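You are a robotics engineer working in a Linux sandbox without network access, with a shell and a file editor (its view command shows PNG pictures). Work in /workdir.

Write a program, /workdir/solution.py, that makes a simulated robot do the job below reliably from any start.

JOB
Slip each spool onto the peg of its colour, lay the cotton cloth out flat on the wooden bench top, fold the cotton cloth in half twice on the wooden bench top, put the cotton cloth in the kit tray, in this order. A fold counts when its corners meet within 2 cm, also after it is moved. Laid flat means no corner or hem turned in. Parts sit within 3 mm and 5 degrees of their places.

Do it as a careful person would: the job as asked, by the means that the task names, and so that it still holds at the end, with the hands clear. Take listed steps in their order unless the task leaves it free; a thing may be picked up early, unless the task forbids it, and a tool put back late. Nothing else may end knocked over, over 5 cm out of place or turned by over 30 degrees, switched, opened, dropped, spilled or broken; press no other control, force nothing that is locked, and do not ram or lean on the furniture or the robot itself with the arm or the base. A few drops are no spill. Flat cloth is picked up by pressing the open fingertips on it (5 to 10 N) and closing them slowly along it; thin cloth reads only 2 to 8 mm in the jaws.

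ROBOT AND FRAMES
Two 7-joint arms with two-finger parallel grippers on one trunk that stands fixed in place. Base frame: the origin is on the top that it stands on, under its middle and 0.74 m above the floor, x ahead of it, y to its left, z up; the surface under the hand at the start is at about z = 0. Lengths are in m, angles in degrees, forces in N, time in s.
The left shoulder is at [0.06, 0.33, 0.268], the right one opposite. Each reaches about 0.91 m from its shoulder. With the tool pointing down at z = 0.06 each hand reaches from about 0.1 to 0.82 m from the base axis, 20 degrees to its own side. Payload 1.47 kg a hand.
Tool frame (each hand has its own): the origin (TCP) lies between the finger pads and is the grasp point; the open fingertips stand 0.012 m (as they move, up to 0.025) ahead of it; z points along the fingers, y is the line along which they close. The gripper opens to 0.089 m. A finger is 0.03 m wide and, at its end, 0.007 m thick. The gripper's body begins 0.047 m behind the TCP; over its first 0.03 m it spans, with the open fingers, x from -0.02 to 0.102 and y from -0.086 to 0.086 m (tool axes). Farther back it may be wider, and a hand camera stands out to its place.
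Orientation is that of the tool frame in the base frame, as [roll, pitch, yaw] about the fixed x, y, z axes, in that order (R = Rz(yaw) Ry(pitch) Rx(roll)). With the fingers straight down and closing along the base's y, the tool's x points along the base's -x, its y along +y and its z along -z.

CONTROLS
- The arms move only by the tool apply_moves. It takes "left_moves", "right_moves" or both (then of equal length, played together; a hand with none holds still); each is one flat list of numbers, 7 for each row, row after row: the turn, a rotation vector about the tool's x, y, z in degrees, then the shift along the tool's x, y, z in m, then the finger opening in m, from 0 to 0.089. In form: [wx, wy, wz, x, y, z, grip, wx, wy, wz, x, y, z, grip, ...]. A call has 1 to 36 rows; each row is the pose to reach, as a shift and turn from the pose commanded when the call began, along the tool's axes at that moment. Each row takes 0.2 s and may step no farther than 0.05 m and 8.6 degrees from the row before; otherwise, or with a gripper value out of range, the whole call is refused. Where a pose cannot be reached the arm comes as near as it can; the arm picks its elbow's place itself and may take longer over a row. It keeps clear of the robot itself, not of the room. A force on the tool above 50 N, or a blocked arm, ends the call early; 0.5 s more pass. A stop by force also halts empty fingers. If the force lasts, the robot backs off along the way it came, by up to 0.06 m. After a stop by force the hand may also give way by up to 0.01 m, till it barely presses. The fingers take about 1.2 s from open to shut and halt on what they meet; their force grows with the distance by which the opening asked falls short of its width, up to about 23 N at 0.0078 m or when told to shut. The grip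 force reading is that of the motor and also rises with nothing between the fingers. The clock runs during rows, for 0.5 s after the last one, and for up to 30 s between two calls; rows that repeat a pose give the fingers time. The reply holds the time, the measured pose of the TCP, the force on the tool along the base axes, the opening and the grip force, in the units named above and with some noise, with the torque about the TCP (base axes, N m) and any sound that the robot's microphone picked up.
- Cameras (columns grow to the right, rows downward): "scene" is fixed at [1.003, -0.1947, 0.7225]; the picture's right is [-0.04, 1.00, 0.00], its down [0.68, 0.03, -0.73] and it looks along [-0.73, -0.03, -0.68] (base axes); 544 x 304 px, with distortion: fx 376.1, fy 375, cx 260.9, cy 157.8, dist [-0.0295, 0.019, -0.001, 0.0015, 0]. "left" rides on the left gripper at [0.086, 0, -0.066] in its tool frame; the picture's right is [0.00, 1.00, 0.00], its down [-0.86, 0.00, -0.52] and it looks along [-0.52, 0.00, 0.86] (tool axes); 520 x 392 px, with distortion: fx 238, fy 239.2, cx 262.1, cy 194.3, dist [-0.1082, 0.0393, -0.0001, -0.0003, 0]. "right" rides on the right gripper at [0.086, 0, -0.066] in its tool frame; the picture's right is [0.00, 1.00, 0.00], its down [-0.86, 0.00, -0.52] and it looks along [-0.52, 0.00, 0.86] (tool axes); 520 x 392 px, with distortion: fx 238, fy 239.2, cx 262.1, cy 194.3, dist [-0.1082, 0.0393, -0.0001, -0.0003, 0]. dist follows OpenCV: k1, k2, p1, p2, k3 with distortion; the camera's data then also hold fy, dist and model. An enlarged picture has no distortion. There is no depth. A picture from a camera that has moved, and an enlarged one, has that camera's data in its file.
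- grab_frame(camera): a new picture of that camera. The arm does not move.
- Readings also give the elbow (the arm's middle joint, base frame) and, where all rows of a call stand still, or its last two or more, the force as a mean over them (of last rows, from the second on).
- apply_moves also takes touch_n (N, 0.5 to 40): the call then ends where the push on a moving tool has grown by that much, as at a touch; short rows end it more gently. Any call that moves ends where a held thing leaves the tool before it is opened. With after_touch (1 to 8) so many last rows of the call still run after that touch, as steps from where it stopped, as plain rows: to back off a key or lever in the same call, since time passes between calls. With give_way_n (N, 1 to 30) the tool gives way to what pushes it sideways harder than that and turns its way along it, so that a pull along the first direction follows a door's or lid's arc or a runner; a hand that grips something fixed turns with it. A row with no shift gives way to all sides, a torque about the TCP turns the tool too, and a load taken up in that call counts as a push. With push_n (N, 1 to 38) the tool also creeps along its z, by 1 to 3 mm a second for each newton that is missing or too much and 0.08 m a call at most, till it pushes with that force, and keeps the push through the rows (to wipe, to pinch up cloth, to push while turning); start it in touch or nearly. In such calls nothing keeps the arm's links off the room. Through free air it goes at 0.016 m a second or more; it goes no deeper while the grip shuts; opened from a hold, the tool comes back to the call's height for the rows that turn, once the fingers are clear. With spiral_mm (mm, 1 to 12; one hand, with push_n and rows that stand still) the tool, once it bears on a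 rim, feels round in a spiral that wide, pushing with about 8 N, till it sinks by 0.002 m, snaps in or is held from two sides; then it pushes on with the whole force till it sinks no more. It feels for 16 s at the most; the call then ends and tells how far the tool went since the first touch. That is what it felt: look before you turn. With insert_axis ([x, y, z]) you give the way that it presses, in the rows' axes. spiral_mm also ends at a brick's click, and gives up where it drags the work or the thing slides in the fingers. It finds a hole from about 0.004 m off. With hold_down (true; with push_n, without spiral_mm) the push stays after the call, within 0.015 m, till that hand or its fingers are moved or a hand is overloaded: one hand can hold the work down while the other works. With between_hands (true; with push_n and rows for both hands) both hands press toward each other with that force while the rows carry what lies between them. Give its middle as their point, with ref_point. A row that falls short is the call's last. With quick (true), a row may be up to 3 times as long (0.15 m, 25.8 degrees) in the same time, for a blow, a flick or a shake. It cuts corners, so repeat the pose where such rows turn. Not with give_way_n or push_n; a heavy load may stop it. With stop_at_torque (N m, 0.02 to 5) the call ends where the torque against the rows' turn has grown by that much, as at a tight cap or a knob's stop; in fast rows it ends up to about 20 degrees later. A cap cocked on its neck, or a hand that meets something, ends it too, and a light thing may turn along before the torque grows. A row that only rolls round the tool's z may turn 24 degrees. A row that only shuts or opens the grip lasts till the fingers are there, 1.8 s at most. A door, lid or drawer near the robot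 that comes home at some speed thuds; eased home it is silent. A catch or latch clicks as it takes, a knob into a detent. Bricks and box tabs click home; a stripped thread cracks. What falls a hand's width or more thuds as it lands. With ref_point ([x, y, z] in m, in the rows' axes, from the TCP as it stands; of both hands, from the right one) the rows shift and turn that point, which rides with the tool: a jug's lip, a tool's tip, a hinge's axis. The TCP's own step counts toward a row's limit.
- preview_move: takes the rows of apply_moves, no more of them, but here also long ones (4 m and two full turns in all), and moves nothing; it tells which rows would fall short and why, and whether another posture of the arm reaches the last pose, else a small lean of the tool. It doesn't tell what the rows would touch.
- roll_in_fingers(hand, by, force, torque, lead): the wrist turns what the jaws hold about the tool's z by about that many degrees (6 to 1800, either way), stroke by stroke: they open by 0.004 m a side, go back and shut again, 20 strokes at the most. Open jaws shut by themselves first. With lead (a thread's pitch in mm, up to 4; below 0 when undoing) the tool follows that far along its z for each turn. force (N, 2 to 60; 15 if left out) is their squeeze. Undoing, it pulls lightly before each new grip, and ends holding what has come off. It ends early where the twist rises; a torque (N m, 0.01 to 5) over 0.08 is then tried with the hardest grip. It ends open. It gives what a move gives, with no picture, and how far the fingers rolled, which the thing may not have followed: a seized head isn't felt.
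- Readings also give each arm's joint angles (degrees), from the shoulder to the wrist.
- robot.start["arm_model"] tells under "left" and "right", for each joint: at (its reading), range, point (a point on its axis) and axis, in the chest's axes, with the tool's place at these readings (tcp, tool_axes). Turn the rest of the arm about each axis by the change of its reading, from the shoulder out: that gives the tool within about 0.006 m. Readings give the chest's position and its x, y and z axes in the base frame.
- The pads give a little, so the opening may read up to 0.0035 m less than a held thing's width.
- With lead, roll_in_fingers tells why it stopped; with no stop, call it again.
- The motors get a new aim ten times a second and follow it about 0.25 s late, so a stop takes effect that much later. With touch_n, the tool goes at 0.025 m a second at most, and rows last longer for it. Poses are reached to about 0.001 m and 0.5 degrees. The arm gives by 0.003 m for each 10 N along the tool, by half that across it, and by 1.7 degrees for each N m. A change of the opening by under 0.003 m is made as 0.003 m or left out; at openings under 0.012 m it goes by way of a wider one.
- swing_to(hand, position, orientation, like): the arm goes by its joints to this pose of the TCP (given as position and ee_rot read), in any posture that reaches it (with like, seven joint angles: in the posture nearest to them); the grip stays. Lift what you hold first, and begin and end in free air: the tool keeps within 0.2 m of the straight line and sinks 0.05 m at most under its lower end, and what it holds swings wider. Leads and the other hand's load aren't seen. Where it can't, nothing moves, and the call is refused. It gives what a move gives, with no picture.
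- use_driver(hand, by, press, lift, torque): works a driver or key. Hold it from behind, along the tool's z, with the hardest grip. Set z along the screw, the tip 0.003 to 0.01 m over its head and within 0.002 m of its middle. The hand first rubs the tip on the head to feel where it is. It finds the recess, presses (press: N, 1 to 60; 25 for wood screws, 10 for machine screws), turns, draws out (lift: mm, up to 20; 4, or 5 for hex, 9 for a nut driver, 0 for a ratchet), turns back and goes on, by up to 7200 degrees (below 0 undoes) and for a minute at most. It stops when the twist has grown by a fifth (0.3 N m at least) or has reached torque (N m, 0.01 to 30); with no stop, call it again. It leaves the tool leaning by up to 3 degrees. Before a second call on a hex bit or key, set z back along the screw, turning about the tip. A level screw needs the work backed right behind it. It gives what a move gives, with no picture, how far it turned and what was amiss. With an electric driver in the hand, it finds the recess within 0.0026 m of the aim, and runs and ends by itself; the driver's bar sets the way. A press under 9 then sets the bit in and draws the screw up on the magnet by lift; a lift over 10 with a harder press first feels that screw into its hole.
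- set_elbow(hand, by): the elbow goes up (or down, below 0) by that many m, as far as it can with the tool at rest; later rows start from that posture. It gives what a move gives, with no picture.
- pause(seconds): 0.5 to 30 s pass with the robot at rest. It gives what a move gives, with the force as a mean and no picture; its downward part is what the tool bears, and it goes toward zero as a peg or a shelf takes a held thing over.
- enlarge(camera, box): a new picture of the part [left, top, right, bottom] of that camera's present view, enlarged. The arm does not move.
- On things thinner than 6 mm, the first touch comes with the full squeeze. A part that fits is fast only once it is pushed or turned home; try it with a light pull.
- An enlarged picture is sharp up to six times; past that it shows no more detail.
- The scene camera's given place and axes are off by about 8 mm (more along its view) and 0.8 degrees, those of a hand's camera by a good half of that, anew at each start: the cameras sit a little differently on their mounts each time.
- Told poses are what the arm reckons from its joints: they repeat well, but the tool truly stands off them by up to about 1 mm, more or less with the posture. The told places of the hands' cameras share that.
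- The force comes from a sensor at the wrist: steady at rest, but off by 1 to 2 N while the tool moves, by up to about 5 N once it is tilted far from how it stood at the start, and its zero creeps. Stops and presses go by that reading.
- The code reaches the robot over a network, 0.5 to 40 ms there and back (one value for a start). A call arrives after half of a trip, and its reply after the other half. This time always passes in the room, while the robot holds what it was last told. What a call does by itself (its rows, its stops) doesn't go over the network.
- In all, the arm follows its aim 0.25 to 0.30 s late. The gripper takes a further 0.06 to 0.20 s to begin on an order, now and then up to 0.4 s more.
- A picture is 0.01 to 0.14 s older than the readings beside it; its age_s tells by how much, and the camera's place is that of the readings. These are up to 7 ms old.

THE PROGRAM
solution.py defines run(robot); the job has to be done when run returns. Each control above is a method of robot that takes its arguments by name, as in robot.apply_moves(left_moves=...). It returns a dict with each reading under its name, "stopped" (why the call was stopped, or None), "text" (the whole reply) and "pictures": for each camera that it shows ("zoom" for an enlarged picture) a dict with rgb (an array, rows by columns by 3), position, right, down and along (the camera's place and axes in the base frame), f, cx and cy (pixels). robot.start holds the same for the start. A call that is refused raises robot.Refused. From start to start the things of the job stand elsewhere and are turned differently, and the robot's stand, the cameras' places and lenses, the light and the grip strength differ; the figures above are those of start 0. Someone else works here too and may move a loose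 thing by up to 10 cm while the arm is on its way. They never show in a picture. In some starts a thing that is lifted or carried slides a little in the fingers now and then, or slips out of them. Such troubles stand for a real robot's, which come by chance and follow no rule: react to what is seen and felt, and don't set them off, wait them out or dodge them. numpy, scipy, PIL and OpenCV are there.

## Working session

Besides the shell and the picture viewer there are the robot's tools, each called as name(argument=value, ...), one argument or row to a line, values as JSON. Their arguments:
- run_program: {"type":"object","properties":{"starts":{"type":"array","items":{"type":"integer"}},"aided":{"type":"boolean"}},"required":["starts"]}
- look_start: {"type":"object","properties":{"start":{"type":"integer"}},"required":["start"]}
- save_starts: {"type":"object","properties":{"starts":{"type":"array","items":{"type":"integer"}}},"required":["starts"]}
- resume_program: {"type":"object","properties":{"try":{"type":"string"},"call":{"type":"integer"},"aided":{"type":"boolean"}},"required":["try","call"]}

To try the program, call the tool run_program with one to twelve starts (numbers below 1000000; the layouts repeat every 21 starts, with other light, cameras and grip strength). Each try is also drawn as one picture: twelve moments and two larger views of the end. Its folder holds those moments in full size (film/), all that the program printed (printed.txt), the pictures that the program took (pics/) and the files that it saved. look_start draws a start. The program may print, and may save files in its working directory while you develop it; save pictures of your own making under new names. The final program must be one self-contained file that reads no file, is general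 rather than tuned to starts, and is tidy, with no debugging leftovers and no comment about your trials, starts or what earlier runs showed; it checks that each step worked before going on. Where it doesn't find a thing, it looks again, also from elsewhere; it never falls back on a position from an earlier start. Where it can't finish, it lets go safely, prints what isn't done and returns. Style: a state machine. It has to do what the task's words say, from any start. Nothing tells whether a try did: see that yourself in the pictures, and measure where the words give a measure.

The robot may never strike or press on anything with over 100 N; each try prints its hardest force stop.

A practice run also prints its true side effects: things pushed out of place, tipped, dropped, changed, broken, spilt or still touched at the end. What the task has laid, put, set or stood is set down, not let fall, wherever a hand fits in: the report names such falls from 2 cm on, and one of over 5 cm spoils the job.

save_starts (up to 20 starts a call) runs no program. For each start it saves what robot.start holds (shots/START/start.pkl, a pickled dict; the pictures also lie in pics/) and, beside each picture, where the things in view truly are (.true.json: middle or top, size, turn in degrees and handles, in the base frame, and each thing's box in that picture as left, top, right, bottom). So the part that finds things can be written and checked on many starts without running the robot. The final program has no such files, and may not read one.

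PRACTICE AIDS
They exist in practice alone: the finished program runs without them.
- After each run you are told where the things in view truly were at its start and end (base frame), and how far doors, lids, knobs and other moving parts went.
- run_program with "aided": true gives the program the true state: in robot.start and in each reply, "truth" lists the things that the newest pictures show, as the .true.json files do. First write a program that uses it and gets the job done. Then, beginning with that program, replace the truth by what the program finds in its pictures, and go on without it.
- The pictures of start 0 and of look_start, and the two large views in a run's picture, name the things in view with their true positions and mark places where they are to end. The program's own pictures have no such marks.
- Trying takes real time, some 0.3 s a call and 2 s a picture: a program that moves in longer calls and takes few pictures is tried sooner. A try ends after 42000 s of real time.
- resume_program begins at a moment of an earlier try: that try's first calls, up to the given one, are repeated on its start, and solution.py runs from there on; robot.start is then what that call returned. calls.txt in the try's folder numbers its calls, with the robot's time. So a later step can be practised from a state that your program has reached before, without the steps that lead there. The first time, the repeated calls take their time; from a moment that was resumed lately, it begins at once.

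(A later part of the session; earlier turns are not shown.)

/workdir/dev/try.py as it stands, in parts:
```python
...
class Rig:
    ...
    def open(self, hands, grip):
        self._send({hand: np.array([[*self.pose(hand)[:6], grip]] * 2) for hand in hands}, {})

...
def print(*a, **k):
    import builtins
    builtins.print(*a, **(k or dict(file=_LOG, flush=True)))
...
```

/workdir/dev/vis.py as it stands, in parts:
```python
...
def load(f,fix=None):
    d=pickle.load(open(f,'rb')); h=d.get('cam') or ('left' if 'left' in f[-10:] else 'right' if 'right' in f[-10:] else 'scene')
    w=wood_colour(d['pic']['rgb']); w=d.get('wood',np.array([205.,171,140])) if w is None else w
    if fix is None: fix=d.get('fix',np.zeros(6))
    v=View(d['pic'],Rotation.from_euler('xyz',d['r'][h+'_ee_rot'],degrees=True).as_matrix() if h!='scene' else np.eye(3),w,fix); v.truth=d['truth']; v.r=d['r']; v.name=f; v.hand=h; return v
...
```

```bash
cd /workdir; grep -n -B22 -A32 "^STATE fold_twice" runs/036_start51/log.txt | cut -c1-250 | head -70; for s in 43 44 54; do grep -n -B6 -A3 "TROUBLE" runs/036_start$s/log.txt | cut -c1-280; echo; done
```

```text
268-  [192] t=344.1 r p=[0.5897, 0.02, 0.0293] o=[0, 0, -10] F=[0.5, -0.1, -0.1] w=0.0019 gf=27.8 j=[35, 50, 1, 75, -10, 61, -138]  
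269-  [193] t=346.4 l p=[0.2707, 0.054, 0.1198] o=[180, 0, 0] F=[-0.7, 0.0, -0.1] w=0.0204 gf=0.0 j=[16, -17, 38, 151, 15, 44, 41]  
270-  [193] t=346.4 r p=[0.5894, 0.0547, 0.12] o=[0, 0, 0] F=[0.2, 0.1, -0.1] w=0.0199 gf=0.1 j=[31, 43, 7, 73, -5, 64, -142]  
271-FIRST [430, -60]
272-STATE inspect t 346.4 real 2236
273-  [194] t=348.0 r p=[0.5896, 0.0541, 0.1588] o=[0, 0, 0] F=[0.4, 0.0, -0.4] w=0.0199 gf=0.0 j=[31, 41, 7, 70, -5, 70, -142]  
274-  [195] t=348.8 l p=[0.2702, 0.0538, 0.1592] o=[180, 0, 0] F=[-0.7, 0.1, 0.2] w=0.0204 gf=0.0 j=[17, -23, 35, 147, 16, 52, 40]  
275-  [196] t=351.1 l swing p=[0.4781, 0.3643, 0.2702] o=[-175, 0, 0] F=[-0.5, 0.3, -0.1] w=0.0204 gf=0.0 j=[-7, -11, 2, 122, 0, 69, 0]  
276-  [197] t=356.3 r swing p=[0.3681, -0.059, 0.4335] o=[-180, 17, 0] F=[0.3, -0.4, -0.5] w=0.0199 gf=0.0 j=[47, -21, 1, 108, -12, 81, 49]  
277-  [198] t=358.3 l p=[0.4789, 0.3684, 0.2699] o=[-175, 0, 0] F=[-0.7, 0.0, 0.5] w=0.0888 gf=0.1 j=[-7, -11, 2, 122, 0, 69, 0]  
278-  [198] t=358.3 r p=[0.368, -0.0591, 0.4338] o=[-180, 17, 0] F=[0.1, -0.4, -0.6] w=0.0888 gf=0.0 j=[47, -20, 1, 107, -12, 82, 49]  
279-SEEN inspect1 area 0.49 cut 0 ('corners', [[608, -147], [605, 27], [254, 28], [251, -147]], 'sides', [357, 174, 352, 175], 'gaps', [2, 0, 1, 4]) -> bring_out
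280-TRUE inspect1 call 200 [[609, -143, 1], [610, -146, 2], [251, -146, 1], [256, -144, 1]] open 0.53 top 0.009 spread [5, 359]
281-STATE bring_out t 358.3 real 2271
282-  [201] t=362.2 r p=[0.5423, -0.0609, 0.0884] o=[-180, 0, 0] F=[0.3, -0.1, -0.4] w=0.0888 gf=0.1 j=[38, 26, -10, 108, 6, 47, 25]  
283-  [202] t=363.3 r p=[0.5411, -0.0605, 0.0242] o=[-180, 0, 0] F=[0.3, -0.1, -0.3] w=0.0888 gf=0.0 j=[37, 32, -9, 109, 7, 39, 24]  
284-  [203] t=366.7 r p=[0.5804, -0.0581, 0.014] o=[-180, 0, 0] F=[-1.7, -0.2, 5.8] w=0.0893 gf=0.5 j=[35, 39, -8, 100, 8, 42, 22] push_n=5 
285-  [204] t=368.6 r p=[0.5794, -0.0599, 0.1045] o=[-180, 0, 0] F=[0.2, -0.1, -0.3] w=0.0888 gf=0.1 j=[35, 30, -9, 98, 6, 53, 24]  
286-STATE inspect t 368.6 real 2314
287-  [205] t=371.5 r p=[0.4051, -0.0583, 0.4345] o=[-180, 17, 0] F=[0.3, -0.5, -0.5] w=0.0888 gf=0.0 j=[45, -16, 0, 104, -12, 80, 45]  
288-SEEN inspect1 area 0.485 cut 0 ('corners', [[642, -144], [634, 32], [289, 29], [290, -146]], 'sides', [352, 176, 345, 175], 'gaps', [2, 2, 2, 3]) -> fold_twice
289-TRUE inspect1 call 207 [[644, -141, -11], [647, -144, -5], [290, -147, 1], [295, -144, 1]] open 0.52 top 0.005 spread [7, 357]
290:STATE fold_twice t 371.5 real 2324
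291-  [208] t=376.0 r swing p=[0.6716, -0.1902, 0.1597] o=[6, -5, 52] F=[-1.1, 1.2, -1.8] w=0.0888 gf=0.1 j=[-4, 41, 0, 80, 53, 78, 149]  
292-  [209] t=379.7 l swing p=[0.6729, 0.0792, 0.16] o=[-6, -6, -52] F=[-0.3, -0.3, 0.8] w=0.0888 gf=0.2 j=[6, 42, 1, 80, 56, 70, 155]  
293-  [210] t=380.8 l p=[0.6725, 0.0786, 0.0875] o=[-6, -6, -51] F=[0.0, -0.2, 1.1] w=0.0696 gf=0.1 j=[6, 49, 2, 80, 58, 66, 149]  
294-  [210] t=380.8 r p=[0.6726, -0.191, 0.0876] o=[6, -5, 52] F=[-1.4, 1.3, -1.8] w=0.0701 gf=0.0 j=[-4, 48, 0, 80, 54, 74, 144]  
295-  [211] t=382.9 l p=[0.6427, 0.0287, 0.0105] o=[-6, -5, -52] F=[-0.4, -0.1, 1.0] w=0.0696 gf=0.2 j=[10, 54, 5, 84, 63, 56, 142]  
296-  [211] t=382.9 r p=[0.642, -0.1411, 0.0105] o=[6, -5, 52] F=[-1.2, 1.0, -1.5] w=0.0701 gf=0.1 j=[0, 51, 3, 88, 58, 63, 137]  
297-  [212] t=386.4 l p=[0.6423, 0.0284, 0.0184] o=[-6, -5, -52] F=[0.3, -2.1, 1.3] w=0.0084 gf=27.7 j=[10, 53, 5, 84, 63, 56, 144]  
298-  [212] t=386.4 r p=[0.643, -0.1417, 0.0185] o=[6, -6, 52] F=[-1.5, 3.1, -1.2] w=0.0019 gf=28.1 j=[0, 50, 3, 88, 58, 64, 138]  
299-CLAMP (True, {'right': [647, -144], 'left': [641, 32]}, [(0.0084, 27.7), (0.0019, 28.1)])
300-  [213] t=392.9 l p=[0.2901, 0.0222, 0.0323] o=[180, 0, -48] F=[0.3, -2.4, 0.6] w=0.0079 gf=28.1 j=[11, 8, 29, 155, 114, 35, -70]  
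301-  [213] t=392.9 r p=[0.2963, -0.1394, 0.0328] o=[-180, 0, 48] F=[-1.2, 3.1, -1.5] w=0.0019 gf=27.4 j=[-6, 0, 20, 165, 90, 46, -69]  
302-  [214] t=395.3 l p=[0.2903, 0.0581, 0.1101] o=[180, 0, -48] F=[-0.1, -0.4, 0.4] w=0.0139 gf=6.0 j=[9, -18, 25, 164, 93, 45, -44]  
303-  [214] t=395.3 r p=[0.2965, -0.1755, 0.1118] o=[-180, 0, 48] F=[-1.0, 0.9, -1.5] w=0.012 gf=0.1 j=[-11, -25, 14, 170, 68, 60, -49]  
304-STATE inspect t 395.3 real 2500
305-  [215] t=396.2 r p=[0.2961, -0.1749, 0.1595] o=[-180, -6, 49] F=[-1.0, 1.2, -1.6] w=0.012 gf=0.0 j=[-14, -30, 12, 164, 58, 72, -37]  
306-  [216] t=397.2 l p=[0.2901, 0.0583, 0.1601] o=[-180, 0, -48] F=[0.3, -0.6, 0.3] w=0.0139 gf=6.3 j=[10, -30, 23, 165, 83, 50, -30]  
307-  [217] t=400.3 l swing p=[0.4784, 0.3658, 0.2701] o=[-175, 0, 0] F=[-0.5, -0.3, 0.2] w=0.0144 gf=6.4 j=[-5, -11, 0, 122, 0, 69, 0]  
308-  [218] t=403.0 r swing p=[0.3163, -0.0569, 0.2818] o=[-180, 17, 0] F=[0.2, -0.8, -0.4] w=0.012 gf=0.0 j=[52, -28, 2, 138, -14, 61, 60]  
309-  [219] t=405.0 l p=[0.478, 0.3674, 0.27] o=[-175, 0, 0] F=[-0.5, 0.1, 0.4] w=0.0883 gf=0.1 j=[-6, -11, 0, 121, 0, 70, 0]  
310-  [219] t=405.0 r p=[0.3171, -0.0583, 0.2817] o=[-180, 17, 0] F=[0.4, -0.7, -0.6] w=0.0883 gf=0.0 j=[51, -29, 2, 138, -14, 61, 60]  
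311-  [221] t=407.9 r swing p=[0.4786, -0.3657, 0.2697] o=[175, 0, 0] F=[0.3, 0.0, -0.6] w=0.0883 gf=0.1 j=[-5, -11, 0, 122, 0, 69, 0]  
312-  [222] t=409.2 l swing p=[0.4081, 0.1735, 0.4127] o=[156, 16, -7] F=[-0.4, -0.6, 0.7] w=0.0883 gf=0.0 j=[23, -31, 1, 120, 0, 73, 0]  
313-SEEN inspect2 area 0.274 cut 0 None -> spread
314-TRUE inspect2 call 224 [[451, 373, 10], [483, 398, 7], [478, 105, 1], [483, 111, 1]] open 0.27 top 0.068 spread [41, 293]
315-STATE spread t 409.2 real 2646
316-CHOICES stale 5 [(4.0, [440, 163], [439, 387]), (4.0, [492, 209], [420, 377]), (4.0, [425, 169], [497, 305]), (1.9, [459, 435], [374, 188])]
317-LAY_BY (False, 0, [([439, 387], 'fresh0:4.0'), ([440, 163], 'fresh0:4.0')], 'r33spool-19')
318-LAY_BY (False, 0, [([420, 377], 'fresh1:4.0'), ([492, 209], 'fresh1:4.0')], 'r32spool-20')
319-LAY_BY (False, 0, [([497, 305], 'fresh2:4.0'), ([425, 169], 'fresh2:4.0')], 'r32spool-24')
320-LAY_BY (False, 180, [([459, 435], '#3:1.9'), ([374, 188], '#3:1.9')], 'r36spool-26')
321-LAY_BY (False, 0, [([374, 188], '#3:1.9'), ([459, 435], '#3:1.9')], 'IKr[461,436,34][59,-15,0,125,0,65,0]')
322-  [225] t=414.6 l swing p=[0.4367, 0.4326, 0.1599] o=[143, 0, 0] F=[-0.3, 0.2, 0.5] w=0.0883 gf=0.0 j=[-15, -10, 0, 140, 0, 50, -53]  
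45-  [52] t=78.0 l p=[0.4156, 0.4102, 0.1465] o=[-167, 0, 0] F=[0.3, -0.1, 0.1] w=0.056 gf=0.0 j=[-7, -13, -5, 145, -2, 48, 1]  
46-  [54] t=79.5 l p=[0.414, 0.4084, 0.0801] o=[-167, 0, 0] F=[0.4, 0.0, 0.1] w=0.056 gf=0.0 j=[-7, -5, -6, 150, -1, 34, 1]  
47-  [55] t=81.2 l p=[0.4139, 0.4084, 0.0519] o=[-168, 0, 0] F=[0.2, -0.1, 0.6] w=0.056 gf=0.1 j=[-7, 0, -6, 151, 0, 29, 0] touch_n=7 
48-  [56] t=83.4 l p=[0.4137, 0.4089, 0.0524] o=[-167, 0, 0] F=[0.2, -0.3, 0.4] w=0.0328 gf=28.1 j=[-7, 0, -6, 151, 0, 29, 0]  
49-  [57] t=85.1 l p=[0.5053, 0.277, 0.1155] o=[173, 0, 0] F=[0.4, -0.4, 0.3] w=0.0 gf=18.5 j=[3, 5, 4, 131, -1, 44, 1]  STOP stopped in row 6 (left hand): the held thing left the tool; the commanded pose is now the measured one
50-  [58] t=86.7 l p=[0.5055, 0.2769, 0.1155] o=[173, 0, 0] F=[0.2, 0.1, 0.1] w=0.0563 gf=0.2 j=[3, 5, 4, 131, -1, 44, 1]  
51:TROUBLE stopped in row 6 (left hand): the held thing left the tool; the commanded pose is now the measured one ['mount_spools:1796', 'mount:1143', 'deliver:1156', 'go:340'] lwall-9
52-TRUE trouble call 58 [[236, -337, 3], [325, -317, 25], [400, -356, 1], [310, -148, 1]] open 0.26 top 0.082 spread [94, 227]
53-mount_spools: stopped in row 6 (left hand): the held thing left the tool; the commanded pose is now the measured one
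54-  [59] t=87.5 l p=[0.5052, 0.277, 0.13] o=[173, 0, 0] F=[0.3, -0.1, 0.1] w=0.0563 gf=0.1 j=[3, 4, 4, 130, 0, 46, 1]  

30-  [36] t=56.3 l p=[0.4155, 0.1945, 0.1112] o=[159, 0, 0] F=[0.1, 0.0, 0.1] w=0.0333 gf=27.3 j=[17, -6, 4, 145, 0, 42, 0]  
31-  [37] t=59.1 l p=[0.4164, 0.1939, 0.0745] o=[159, 0, 0] F=[1.0, -0.1, 2.1] w=0.0 gf=22.1 j=[17, 0, 4, 146, 0, 34, 0] touch_n=3 STOP stopped in row 11 (left hand): the held thing left the tool; the commanded pose is now the measured one
32-  [38] t=60.1 l p=[0.4159, 0.1942, 0.0744] o=[159, 0, 0] F=[-0.7, 0.2, 1.9] w=0.0 gf=20.4 j=[17, -1, 4, 146, 0, 34, 0] touch_n=9 STOP stopped in row 2 (left hand): the held thing left the tool; the commanded pose is now the measured one
33-  [39] t=61.1 l p=[0.4163, 0.1939, 0.0744] o=[159, 0, 0] F=[0.0, -0.2, 0.3] w=0.0 gf=20.6 j=[17, 0, 4, 146, 0, 34, 0] touch_n=6 STOP stopped in row 2 (left hand): the force on the tool changed by as much as was asked; the commanded pose now li
34-SLIP_ON (False, [416.2, 195.2], 0, (0.0624))
35-  [40] t=62.7 l p=[0.4163, 0.194, 0.0744] o=[159, 0, 0] F=[0.0, -0.3, -0.1] w=0.0559 gf=0.0 j=[17, 0, 4, 146, 0, 34, 0]  
36:TROUBLE no spool in the fingers ['mount_spools:1796', 'mount:1143', 'deliver:1154'] lwall-15
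37-TRUE trouble call 40 [[234, -409, 4], [303, -358, 22], [433, -393, 10], [286, -225, 1]] open 0.25 top 0.08 spread [135, 223]
38-mount_spools: no spool in the fingers
39-  [41] t=63.7 l p=[0.4166, 0.194, 0.1303] o=[159, 0, 0] F=[0.2, -0.2, 0.0] w=0.0559 gf=0.1 j=[17, -8, 4, 144, 0, 45, 0]  

28-  [32] t=48.0 l p=[0.4534, 0.3331, 0.1463] o=[-179, 0, 0] F=[0.1, 0.2, 0.2] w=0.056 gf=0.1 j=[-1, -8, 0, 140, 1, 48, 0]  
29-  [34] t=49.6 l p=[0.4561, 0.333, 0.0796] o=[-180, -16, 0] F=[-0.4, 0.4, -0.1] w=0.056 gf=0.0 j=[0, 11, 0, 128, 0, 57, 0]  
30-  [35] t=51.4 l p=[0.4555, 0.3328, 0.0513] o=[-180, -16, 0] F=[-0.3, 0.0, 0.3] w=0.056 gf=0.2 j=[0, 14, 0, 129, 0, 52, 0] touch_n=7 
31-  [36] t=52.7 l p=[0.4557, 0.3329, 0.0518] o=[-180, -16, 0] F=[-0.3, 0.2, 0.6] w=0.0333 gf=23.1 j=[0, 14, 0, 129, 0, 52, 0]  
32-  [37] t=54.4 l p=[0.3243, 0.2774, 0.1152] o=[163, -15, 5] F=[-0.5, 0.2, -0.1] w=0.0 gf=12.8 j=[6, -17, 6, 152, 0, 60, -6]  STOP stopped in row 6 (left hand): the held thing left the tool; the commanded pose is now the measured one
33-  [38] t=55.9 l p=[0.3239, 0.2774, 0.1151] o=[163, -15, 5] F=[-0.2, 0.3, 0.3] w=0.0557 gf=0.1 j=[6, -17, 6, 152, 0, 60, -6]  
34:TROUBLE stopped in row 6 (left hand): the held thing left the tool; the commanded pose is now the measured one ['mount_spools:1796', 'mount:1143', 'deliver:1156', 'go:340'] lwall-9
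35-TRUE trouble call 38 [[224, -427, 13], [313, -405, 1], [407, -431, 4], [303, -241, 1]] open 0.24 top 0.077 spread [98, 217]
36-mount_spools: stopped in row 6 (left hand): the held thing left the tool; the commanded pose is now the measured one
37-  [39] t=56.7 l p=[0.3242, 0.2778, 0.1305] o=[162, -15, 5] F=[0.1, -0.1, 0.0] w=0.0557 gf=0.0 j=[6, -19, 6, 151, 0, 63, -6]  
```

```bash
cd /workdir; for r in 033 034 035 036; do for d in runs/${r}_start*; do grep -h -E "^STATE (fold_twice|stow)|^CLAMP \(True|^CLAMP failed|^SEEN inspect[12].*(fold_twice|stow)|^TRUE inspect[12]" $d/log.txt | awk -v d=$d '/^TRUE/{t=$0} /^STATE/{s=$2} /^CLAMP/{sub(/TRUE inspect. call/,"",t); sub(/open.*/,"",t); print substr(d,6), s, $0, t}'; done; done | sed 's/CLAMP (True, //; s/.right.: //; s/.left.: //' | cut -c1-220
```

```text
033_start29 fold_twice {[640, -145], [635, 33]}, [(0.0019, 27.3), (0.0019, 27.9)])  35 [[288, -144, 1], [293, -143, 2], [646, -145, -8], [641, -141, -6]] 
033_start29 stow {[642, -153], [642, 22]}, [(0.0033, 27.5), (0.0033, 27.5)])  65 [[640, 23, -4], [638, 22, 1], [648, 21, 1], [640, 22, 3]] 
034_start23 fold_twice {[644, -148], [638, 29]}, [(0.002, 27.9), (0.002, 28.0)])  274 [[287, -146, 1], [286, -146, 5], [641, -146, -2], [642, -144, -3]] 
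034_start30 fold_twice {[641, -147], [638, 30]}, [(0.0019, 28.4), (0.0019, 27.8)])  182 [[284, -146, 1], [293, -145, 8], [644, -145, -1], [641, -143, -2]] 
034_start33 fold_twice {[638, -145], [639, 31]}, [(0.0088, 28.0), (0.0024, 27.9)])  137 [[643, -144, -12], [641, -144, -8], [289, -153, 1], [327, -115, 1]] 
035_start27 fold_twice {[597, -223], [595, -46]}, [(0.0025, 20.8), (0.0021, 20.6)])  128 [[235, -219, 1], [241, -214, 15], [594, -221, 0], [591, -218, -6]] 
035_start27 stow {[599, -233], [595, -52]}, [(0.0032, 20.6), (0.0029, 21.7)])  159 [[589, -50, -11], [589, -53, 1], [586, -49, 1], [583, -50, 6]] 
035_start31 fold_twice {[645, -143], [645, 31]}, [(0.0026, 26.8), (0.0026, 26.7)])  129 [[286, -147, 4], [638, -145, 5], [646, -144, -6], [292, -143, 1]] 
035_start31 stow {[649, -177], [649, -3]}, [(0.0032, 26.8), (0.0032, 27.1)])  159 [[646, -2, -7], [641, -5, 0], [643, -2, 0], [637, -8, -11]] 
035_start34 fold_twice {[647, -144], [646, 33]}, [(0.0084, 27.9), (0.0024, 4.4)])  159 [[289, -145, 2], [292, -144, 1], [635, -137, -15], [642, -141, 12]] 
035_start34 stow {[647, -156], [646, 18]}, [(0.0032, 27.6), (0.0032, 28.4)])  189 [[642, 19, -9], [640, 17, -9], [642, 8, 5], [641, 14, -8]] 
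035_start35 fold_twice {[646, -144], [646, 32]}, [(0.0019, 27.8), (0.0019, 27.8)])  127 [[285, -144, 2], [640, -145, 2], [643, -145, -7], [289, -141, 1]] 
035_start35 stow {[648, -151], [650, 22]}, [(0.0032, 27.9), (0.0032, 28.0)])  157 [[646, 24, -6], [645, 22, -3], [644, 22, -3], [643, 22, -5]] 
035_start37 fold_twice {[646, -146], [644, 30]}, [(0.0023, 27.6), (0.0023, 27.7)])  125 [[287, -153, 1], [644, -147, 1], [646, -141, -6], [297, -148, 1]] 
035_start37 stow {[648, -145], [645, 30]}, [(0.0032, 28.0), (0.0032, 28.1)])  155 [[644, 33, 0], [641, 30, 1], [642, 26, 2], [635, 28, 0]] 
035_start39 fold_twice {[646, -143], [644, 34]}, [(0.002, 20.6), (0.0023, 20.9)])  170 [[644, -141, -1], [639, -143, -1], [286, -145, 1], [289, -146, 2]] 
035_start39 stow {[649, -149], [647, 33]}, [(0.0032, 21.2), (0.0036, 21.0)])  200 [[636, 32, 1], [631, 30, 7], [641, 26, -9], [640, 26, -1]] 
035_start40 fold_twice {[645, -142], [644, 34]}, [(0.002, 27.7), (0.0024, 28.0)])  123 [[287, -150, 3], [638, -145, 6], [647, -143, -7], [295, -145, 2]] 
035_start40 stow {[648, -141], [647, 36]}, [(0.0032, 27.5), (0.0032, 27.6)])  153 [[645, 35, 0], [639, 32, 2], [642, 32, 2], [636, 31, 0]] 
035_start62 fold_twice {[642, -145], [646, 30]}, [(0.0024, 27.4), (0.002, 27.6)])  138 [[282, -141, 1], [633, -145, 11], [644, -143, -5], [292, -138, 1]] 
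035_start62 stow {[645, -144], [647, 30]}, [(0.0032, 28.1), (0.0032, 27.6)])  168 [[636, 34, 1], [639, 31, 2], [646, 27, 2], [626, 32, 1]] 
036_start42 fold_twice {[642, -365], [640, -188]}, [(0.0025, 20.6), (0.0105, 20.6)])  204 [[639, -357, -8], [638, -362, -8], [285, -369, 2], [291, -367, 1]] 
036_start42 fold_twice {[644, -363], [638, -187]}, [(0.0019, 20.3), (0.0028, 20.8)])  223 [[639, -354, -7], [637, -361, -9], [285, -369, 2], [292, -368, 1]] 
036_start42 stow {[644, -382], [641, -205]}, [(0.0031, 21.3), (0.0037, 21.5)])  254 [[635, -214, 5], [637, -215, 9], [643, -207, -8], [638, -210, -6]] 
036_start43 fold_twice {[643, -147], [643, 28]}, [(0.0023, 27.0), (0.0023, 28.0)])  164 [[645, -147, -1], [638, -144, -1], [285, -142, 1], [291, -140, 2]] 
036_start43 stow {[643, -149], [645, 26]}, [(0.0032, 27.8), (0.0032, 27.5)])  195 [[642, 30, -3], [638, 27, 2], [637, 25, -13], [639, 24, -3]] 
036_start49 fold_twice {[647, -203], [642, -28]}, [(0.002, 22.7), (0.0023, 22.8)])  122 [[286, -208, 1], [639, -205, 2], [644, -204, -11], [295, -206, 1]] 
036_start49 stow {[640, -206], [645, -30]}, [(0.0035, 22.7), (0.0035, 23.1)])  152 [[649, -32, -3], [639, -31, 3], [640, -33, 10], [640, -34, -2]] 
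036_start50 fold_twice {[647, -142], [644, 32]}, [(0.0024, 27.6), (0.0019, 28.2)])  120 [[288, -146, 5], [641, -145, 2], [646, -144, -7], [297, -141, 3]] 
036_start50 stow {[643, -141], [645, 33]}, [(0.0032, 27.5), (0.0032, 28.2)])  150 [[648, 32, -4], [641, 33, 2], [644, 33, 3], [639, 28, -2]] 
036_start51 fold_twice {[647, -144], [641, 32]}, [(0.0084, 27.7), (0.0019, 28.1)])  207 [[644, -141, -11], [647, -144, -5], [290, -147, 1], [295, -144, 1]] 
036_start54 fold_twice {[645, -146], [643, 29]}, [(0.0025, 23.6), (0.002, 23.7)])  136 [[286, -144, 2], [637, -144, 10], [642, -145, -8], [291, -140, 1]] 
036_start54 stow {[643, -144], [643, 30]}, [(0.0036, 24.5), (0.0031, 23.2)])  166 [[643, 32, -4], [640, 30, -2], [644, 29, 0], [638, 28, -3]] 
```

```bash
cd /workdir; ls runs/036_start51/film runs/036_start42/film; ls runs/036_start51/*.pkl | tail -8; cat dev/top.py
```

```text
runs/036_start42/film:
00_0s.png
01_32s.png
02_57s.png
03_86s.png
04_111s.png
05_140s.png
06_175s.png
07_222s.png
08_280s.png
09_353s.png
10_437s.png
11_535s.png

runs/036_start51/film:
00_0s.png
01_26s.png
02_50s.png
03_77s.png
04_101s.png
05_130s.png
06_164s.png
07_206s.png
08_251s.png
09_295s.png
10_372s.png
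11_434s.png
runs/036_start51/k199_inspect1_right.pkl
runs/036_start51/k200_inspect1_left.pkl
runs/036_start51/k206_inspect1_right.pkl
runs/036_start51/k207_inspect1_left.pkl
runs/036_start51/k220_inspect2_right.pkl
runs/036_start51/k223_inspect2_left.pkl
runs/036_start51/k224_inspect2_left.pkl
runs/036_start51/k233_hang_scene.pkl
# top.py RUN cols scale start:call ...   rectified top views (x up, y left) with true corners
from vis import *
run,cols,sc=sys.argv[1],int(sys.argv[2]),float(sys.argv[3]); ims=[]; half=float(os.environ.get('HALF',0.23))
for a in sys.argv[4:]:
    s,k=a.split(':'); f=glob.glob(f'/workdir/runs/{run}_start{s}/k{int(k):03d}_*.pkl')[0]; v=load(f)
    c=[t for t in v.truth if 'own_corners' in t][0]; C=np.array(c['own_corners']); mid=(C[:,:2].min(0)+C[:,:2].max(0))/2 if c['lies_open']>0.7 else np.array(c['centre'][:2])
    ch=Chart(mid,half,half/230,-90); im=show(v.sample(ch.points,0.003)[0])[::-1].copy()
    for i,p in enumerate(C):
        q=ch.pixel(p[:2]); q=(int(q[0]),int(im.shape[0]-1-q[1])); cv2.circle(im,q,3,(255,0,0),-1); cv2.putText(im,f'{i} z{round(p[2]*1000)}',(q[0]-14,q[1]-6),0,0.42,(200,0,0),1)
    cv2.putText(im,f"{a} open {c['lies_open']} top {c['top_z']}",(3,13),0,0.5,(0,0,0),1); ims.append(im)
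montage(ims,cols,sc)
```

```bash
cd /workdir; cat dev/vis.py; ls runs/036_start54/*.pkl | head -20; python3 - <<'E'
import pickle,glob,cv2,numpy as np
fs=sorted(glob.glob('/workdir/runs/036_start54/k0*_mount_spools_left.pkl'))
ims=[pickle.load(open(f,'rb'))['pic']['rgb'] for f in fs[:9]]
ims=[cv2.resize(i,(520,392)) for i in ims]
cv2.imwrite('/workdir/dev/v.png',np.vstack([np.hstack(ims[k:k+3]) for k in (0,3,6)])[...,::-1])
d=pickle.load(open(fs[0],'rb')); print([t for t in d['truth'] if 'spool' in t['name']][0])
E
```

```text
import pickle,glob,sys,os,numpy as np,cv2,time,json
ns={}
exec(''.join(open(f).read() for f in sorted(glob.glob('/workdir/src/*.py'))),ns); globals().update(ns)
np.set_printoptions(precision=3,suppress=True,linewidth=200)
def load(f,fix=None):
    d=pickle.load(open(f,'rb')); h=d.get('cam') or ('left' if 'left' in f[-10:] else 'right' if 'right' in f[-10:] else 'scene')
    w=wood_colour(d['pic']['rgb']); w=d.get('wood',np.array([205.,171,140])) if w is None else w
    if fix is None: fix=d.get('fix',np.zeros(6))
    v=View(d['pic'],Rotation.from_euler('xyz',d['r'][h+'_ee_rot'],degrees=True).as_matrix() if h!='scene' else np.eye(3),w,fix); v.truth=d['truth']; v.r=d['r']; v.name=f; v.hand=h; return v
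def dirs(run): return sorted(glob.glob(f'/workdir/runs/{run}_start*'),key=lambda d:int(d.split('start')[-1]))
def show(rgb): return np.ascontiguousarray(np.clip(rgb*[205,171,140],0,255).astype(np.uint8))
def montage(ims,cols,scale=1.0,path='/workdir/dev/v.png'):
    ims=[cv2.resize(np.clip(i,0,255).astype(np.uint8),None,fx=scale,fy=scale,interpolation=cv2.INTER_AREA) for i in ims]
    H=max(i.shape[0] for i in ims); W=max(i.shape[1] for i in ims)
    ims=[cv2.copyMakeBorder(i if i.ndim==3 else np.dstack([i]*3),0,H-i.shape[0],0,W-i.shape[1],0,0) for i in ims]
    while len(ims)%cols: ims.append(ims[0]*0)
    cv2.imwrite(path,np.vstack([np.hstack(ims[i:i+cols]) for i in range(0,len(ims),cols)])[...,::-1])
if os.path.exists('/workdir/dev/v.png'): os.remove('/workdir/dev/v.png')
runs/036_start54/k003_survey_left.pkl
runs/036_start54/k004_survey_right.pkl
runs/036_start54/k007_survey_left.pkl
runs/036_start54/k008_survey_right.pkl
runs/036_start54/k011_survey_left.pkl
runs/036_start54/k012_survey_right.pkl
runs/036_start54/k014_survey_left.pkl
runs/036_start54/k015_survey_right.pkl
runs/036_start54/k017_mount_spools_left.pkl
runs/036_start54/k019_mount_spools_left.pkl
runs/036_start54/k024_mount_spools_left.pkl
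runs/036_start54/k033_mount_spools_left.pkl
runs/036_start54/k041_mount_spools_left.pkl
runs/036_start54/k043_mount_spools_left.pkl
runs/036_start54/k048_mount_spools_left.pkl
runs/036_start54/k054_mount_spools_left.pkl
runs/036_start54/k059_mount_spools_left.pkl
runs/036_start54/k065_mount_spools_left.pkl
runs/036_start54/k070_mount_spools_left.pkl
runs/036_start54/k079_mount_spools_left.pkl
{'name': 'twine spool', 'centre': [0.453, 0.334, 0.027], 'size': [0.034, 0.034, 0.042], 'yaw': -102.0, 'tilt': 0, 'foot_top_z': [0.006, 0.048]}
```

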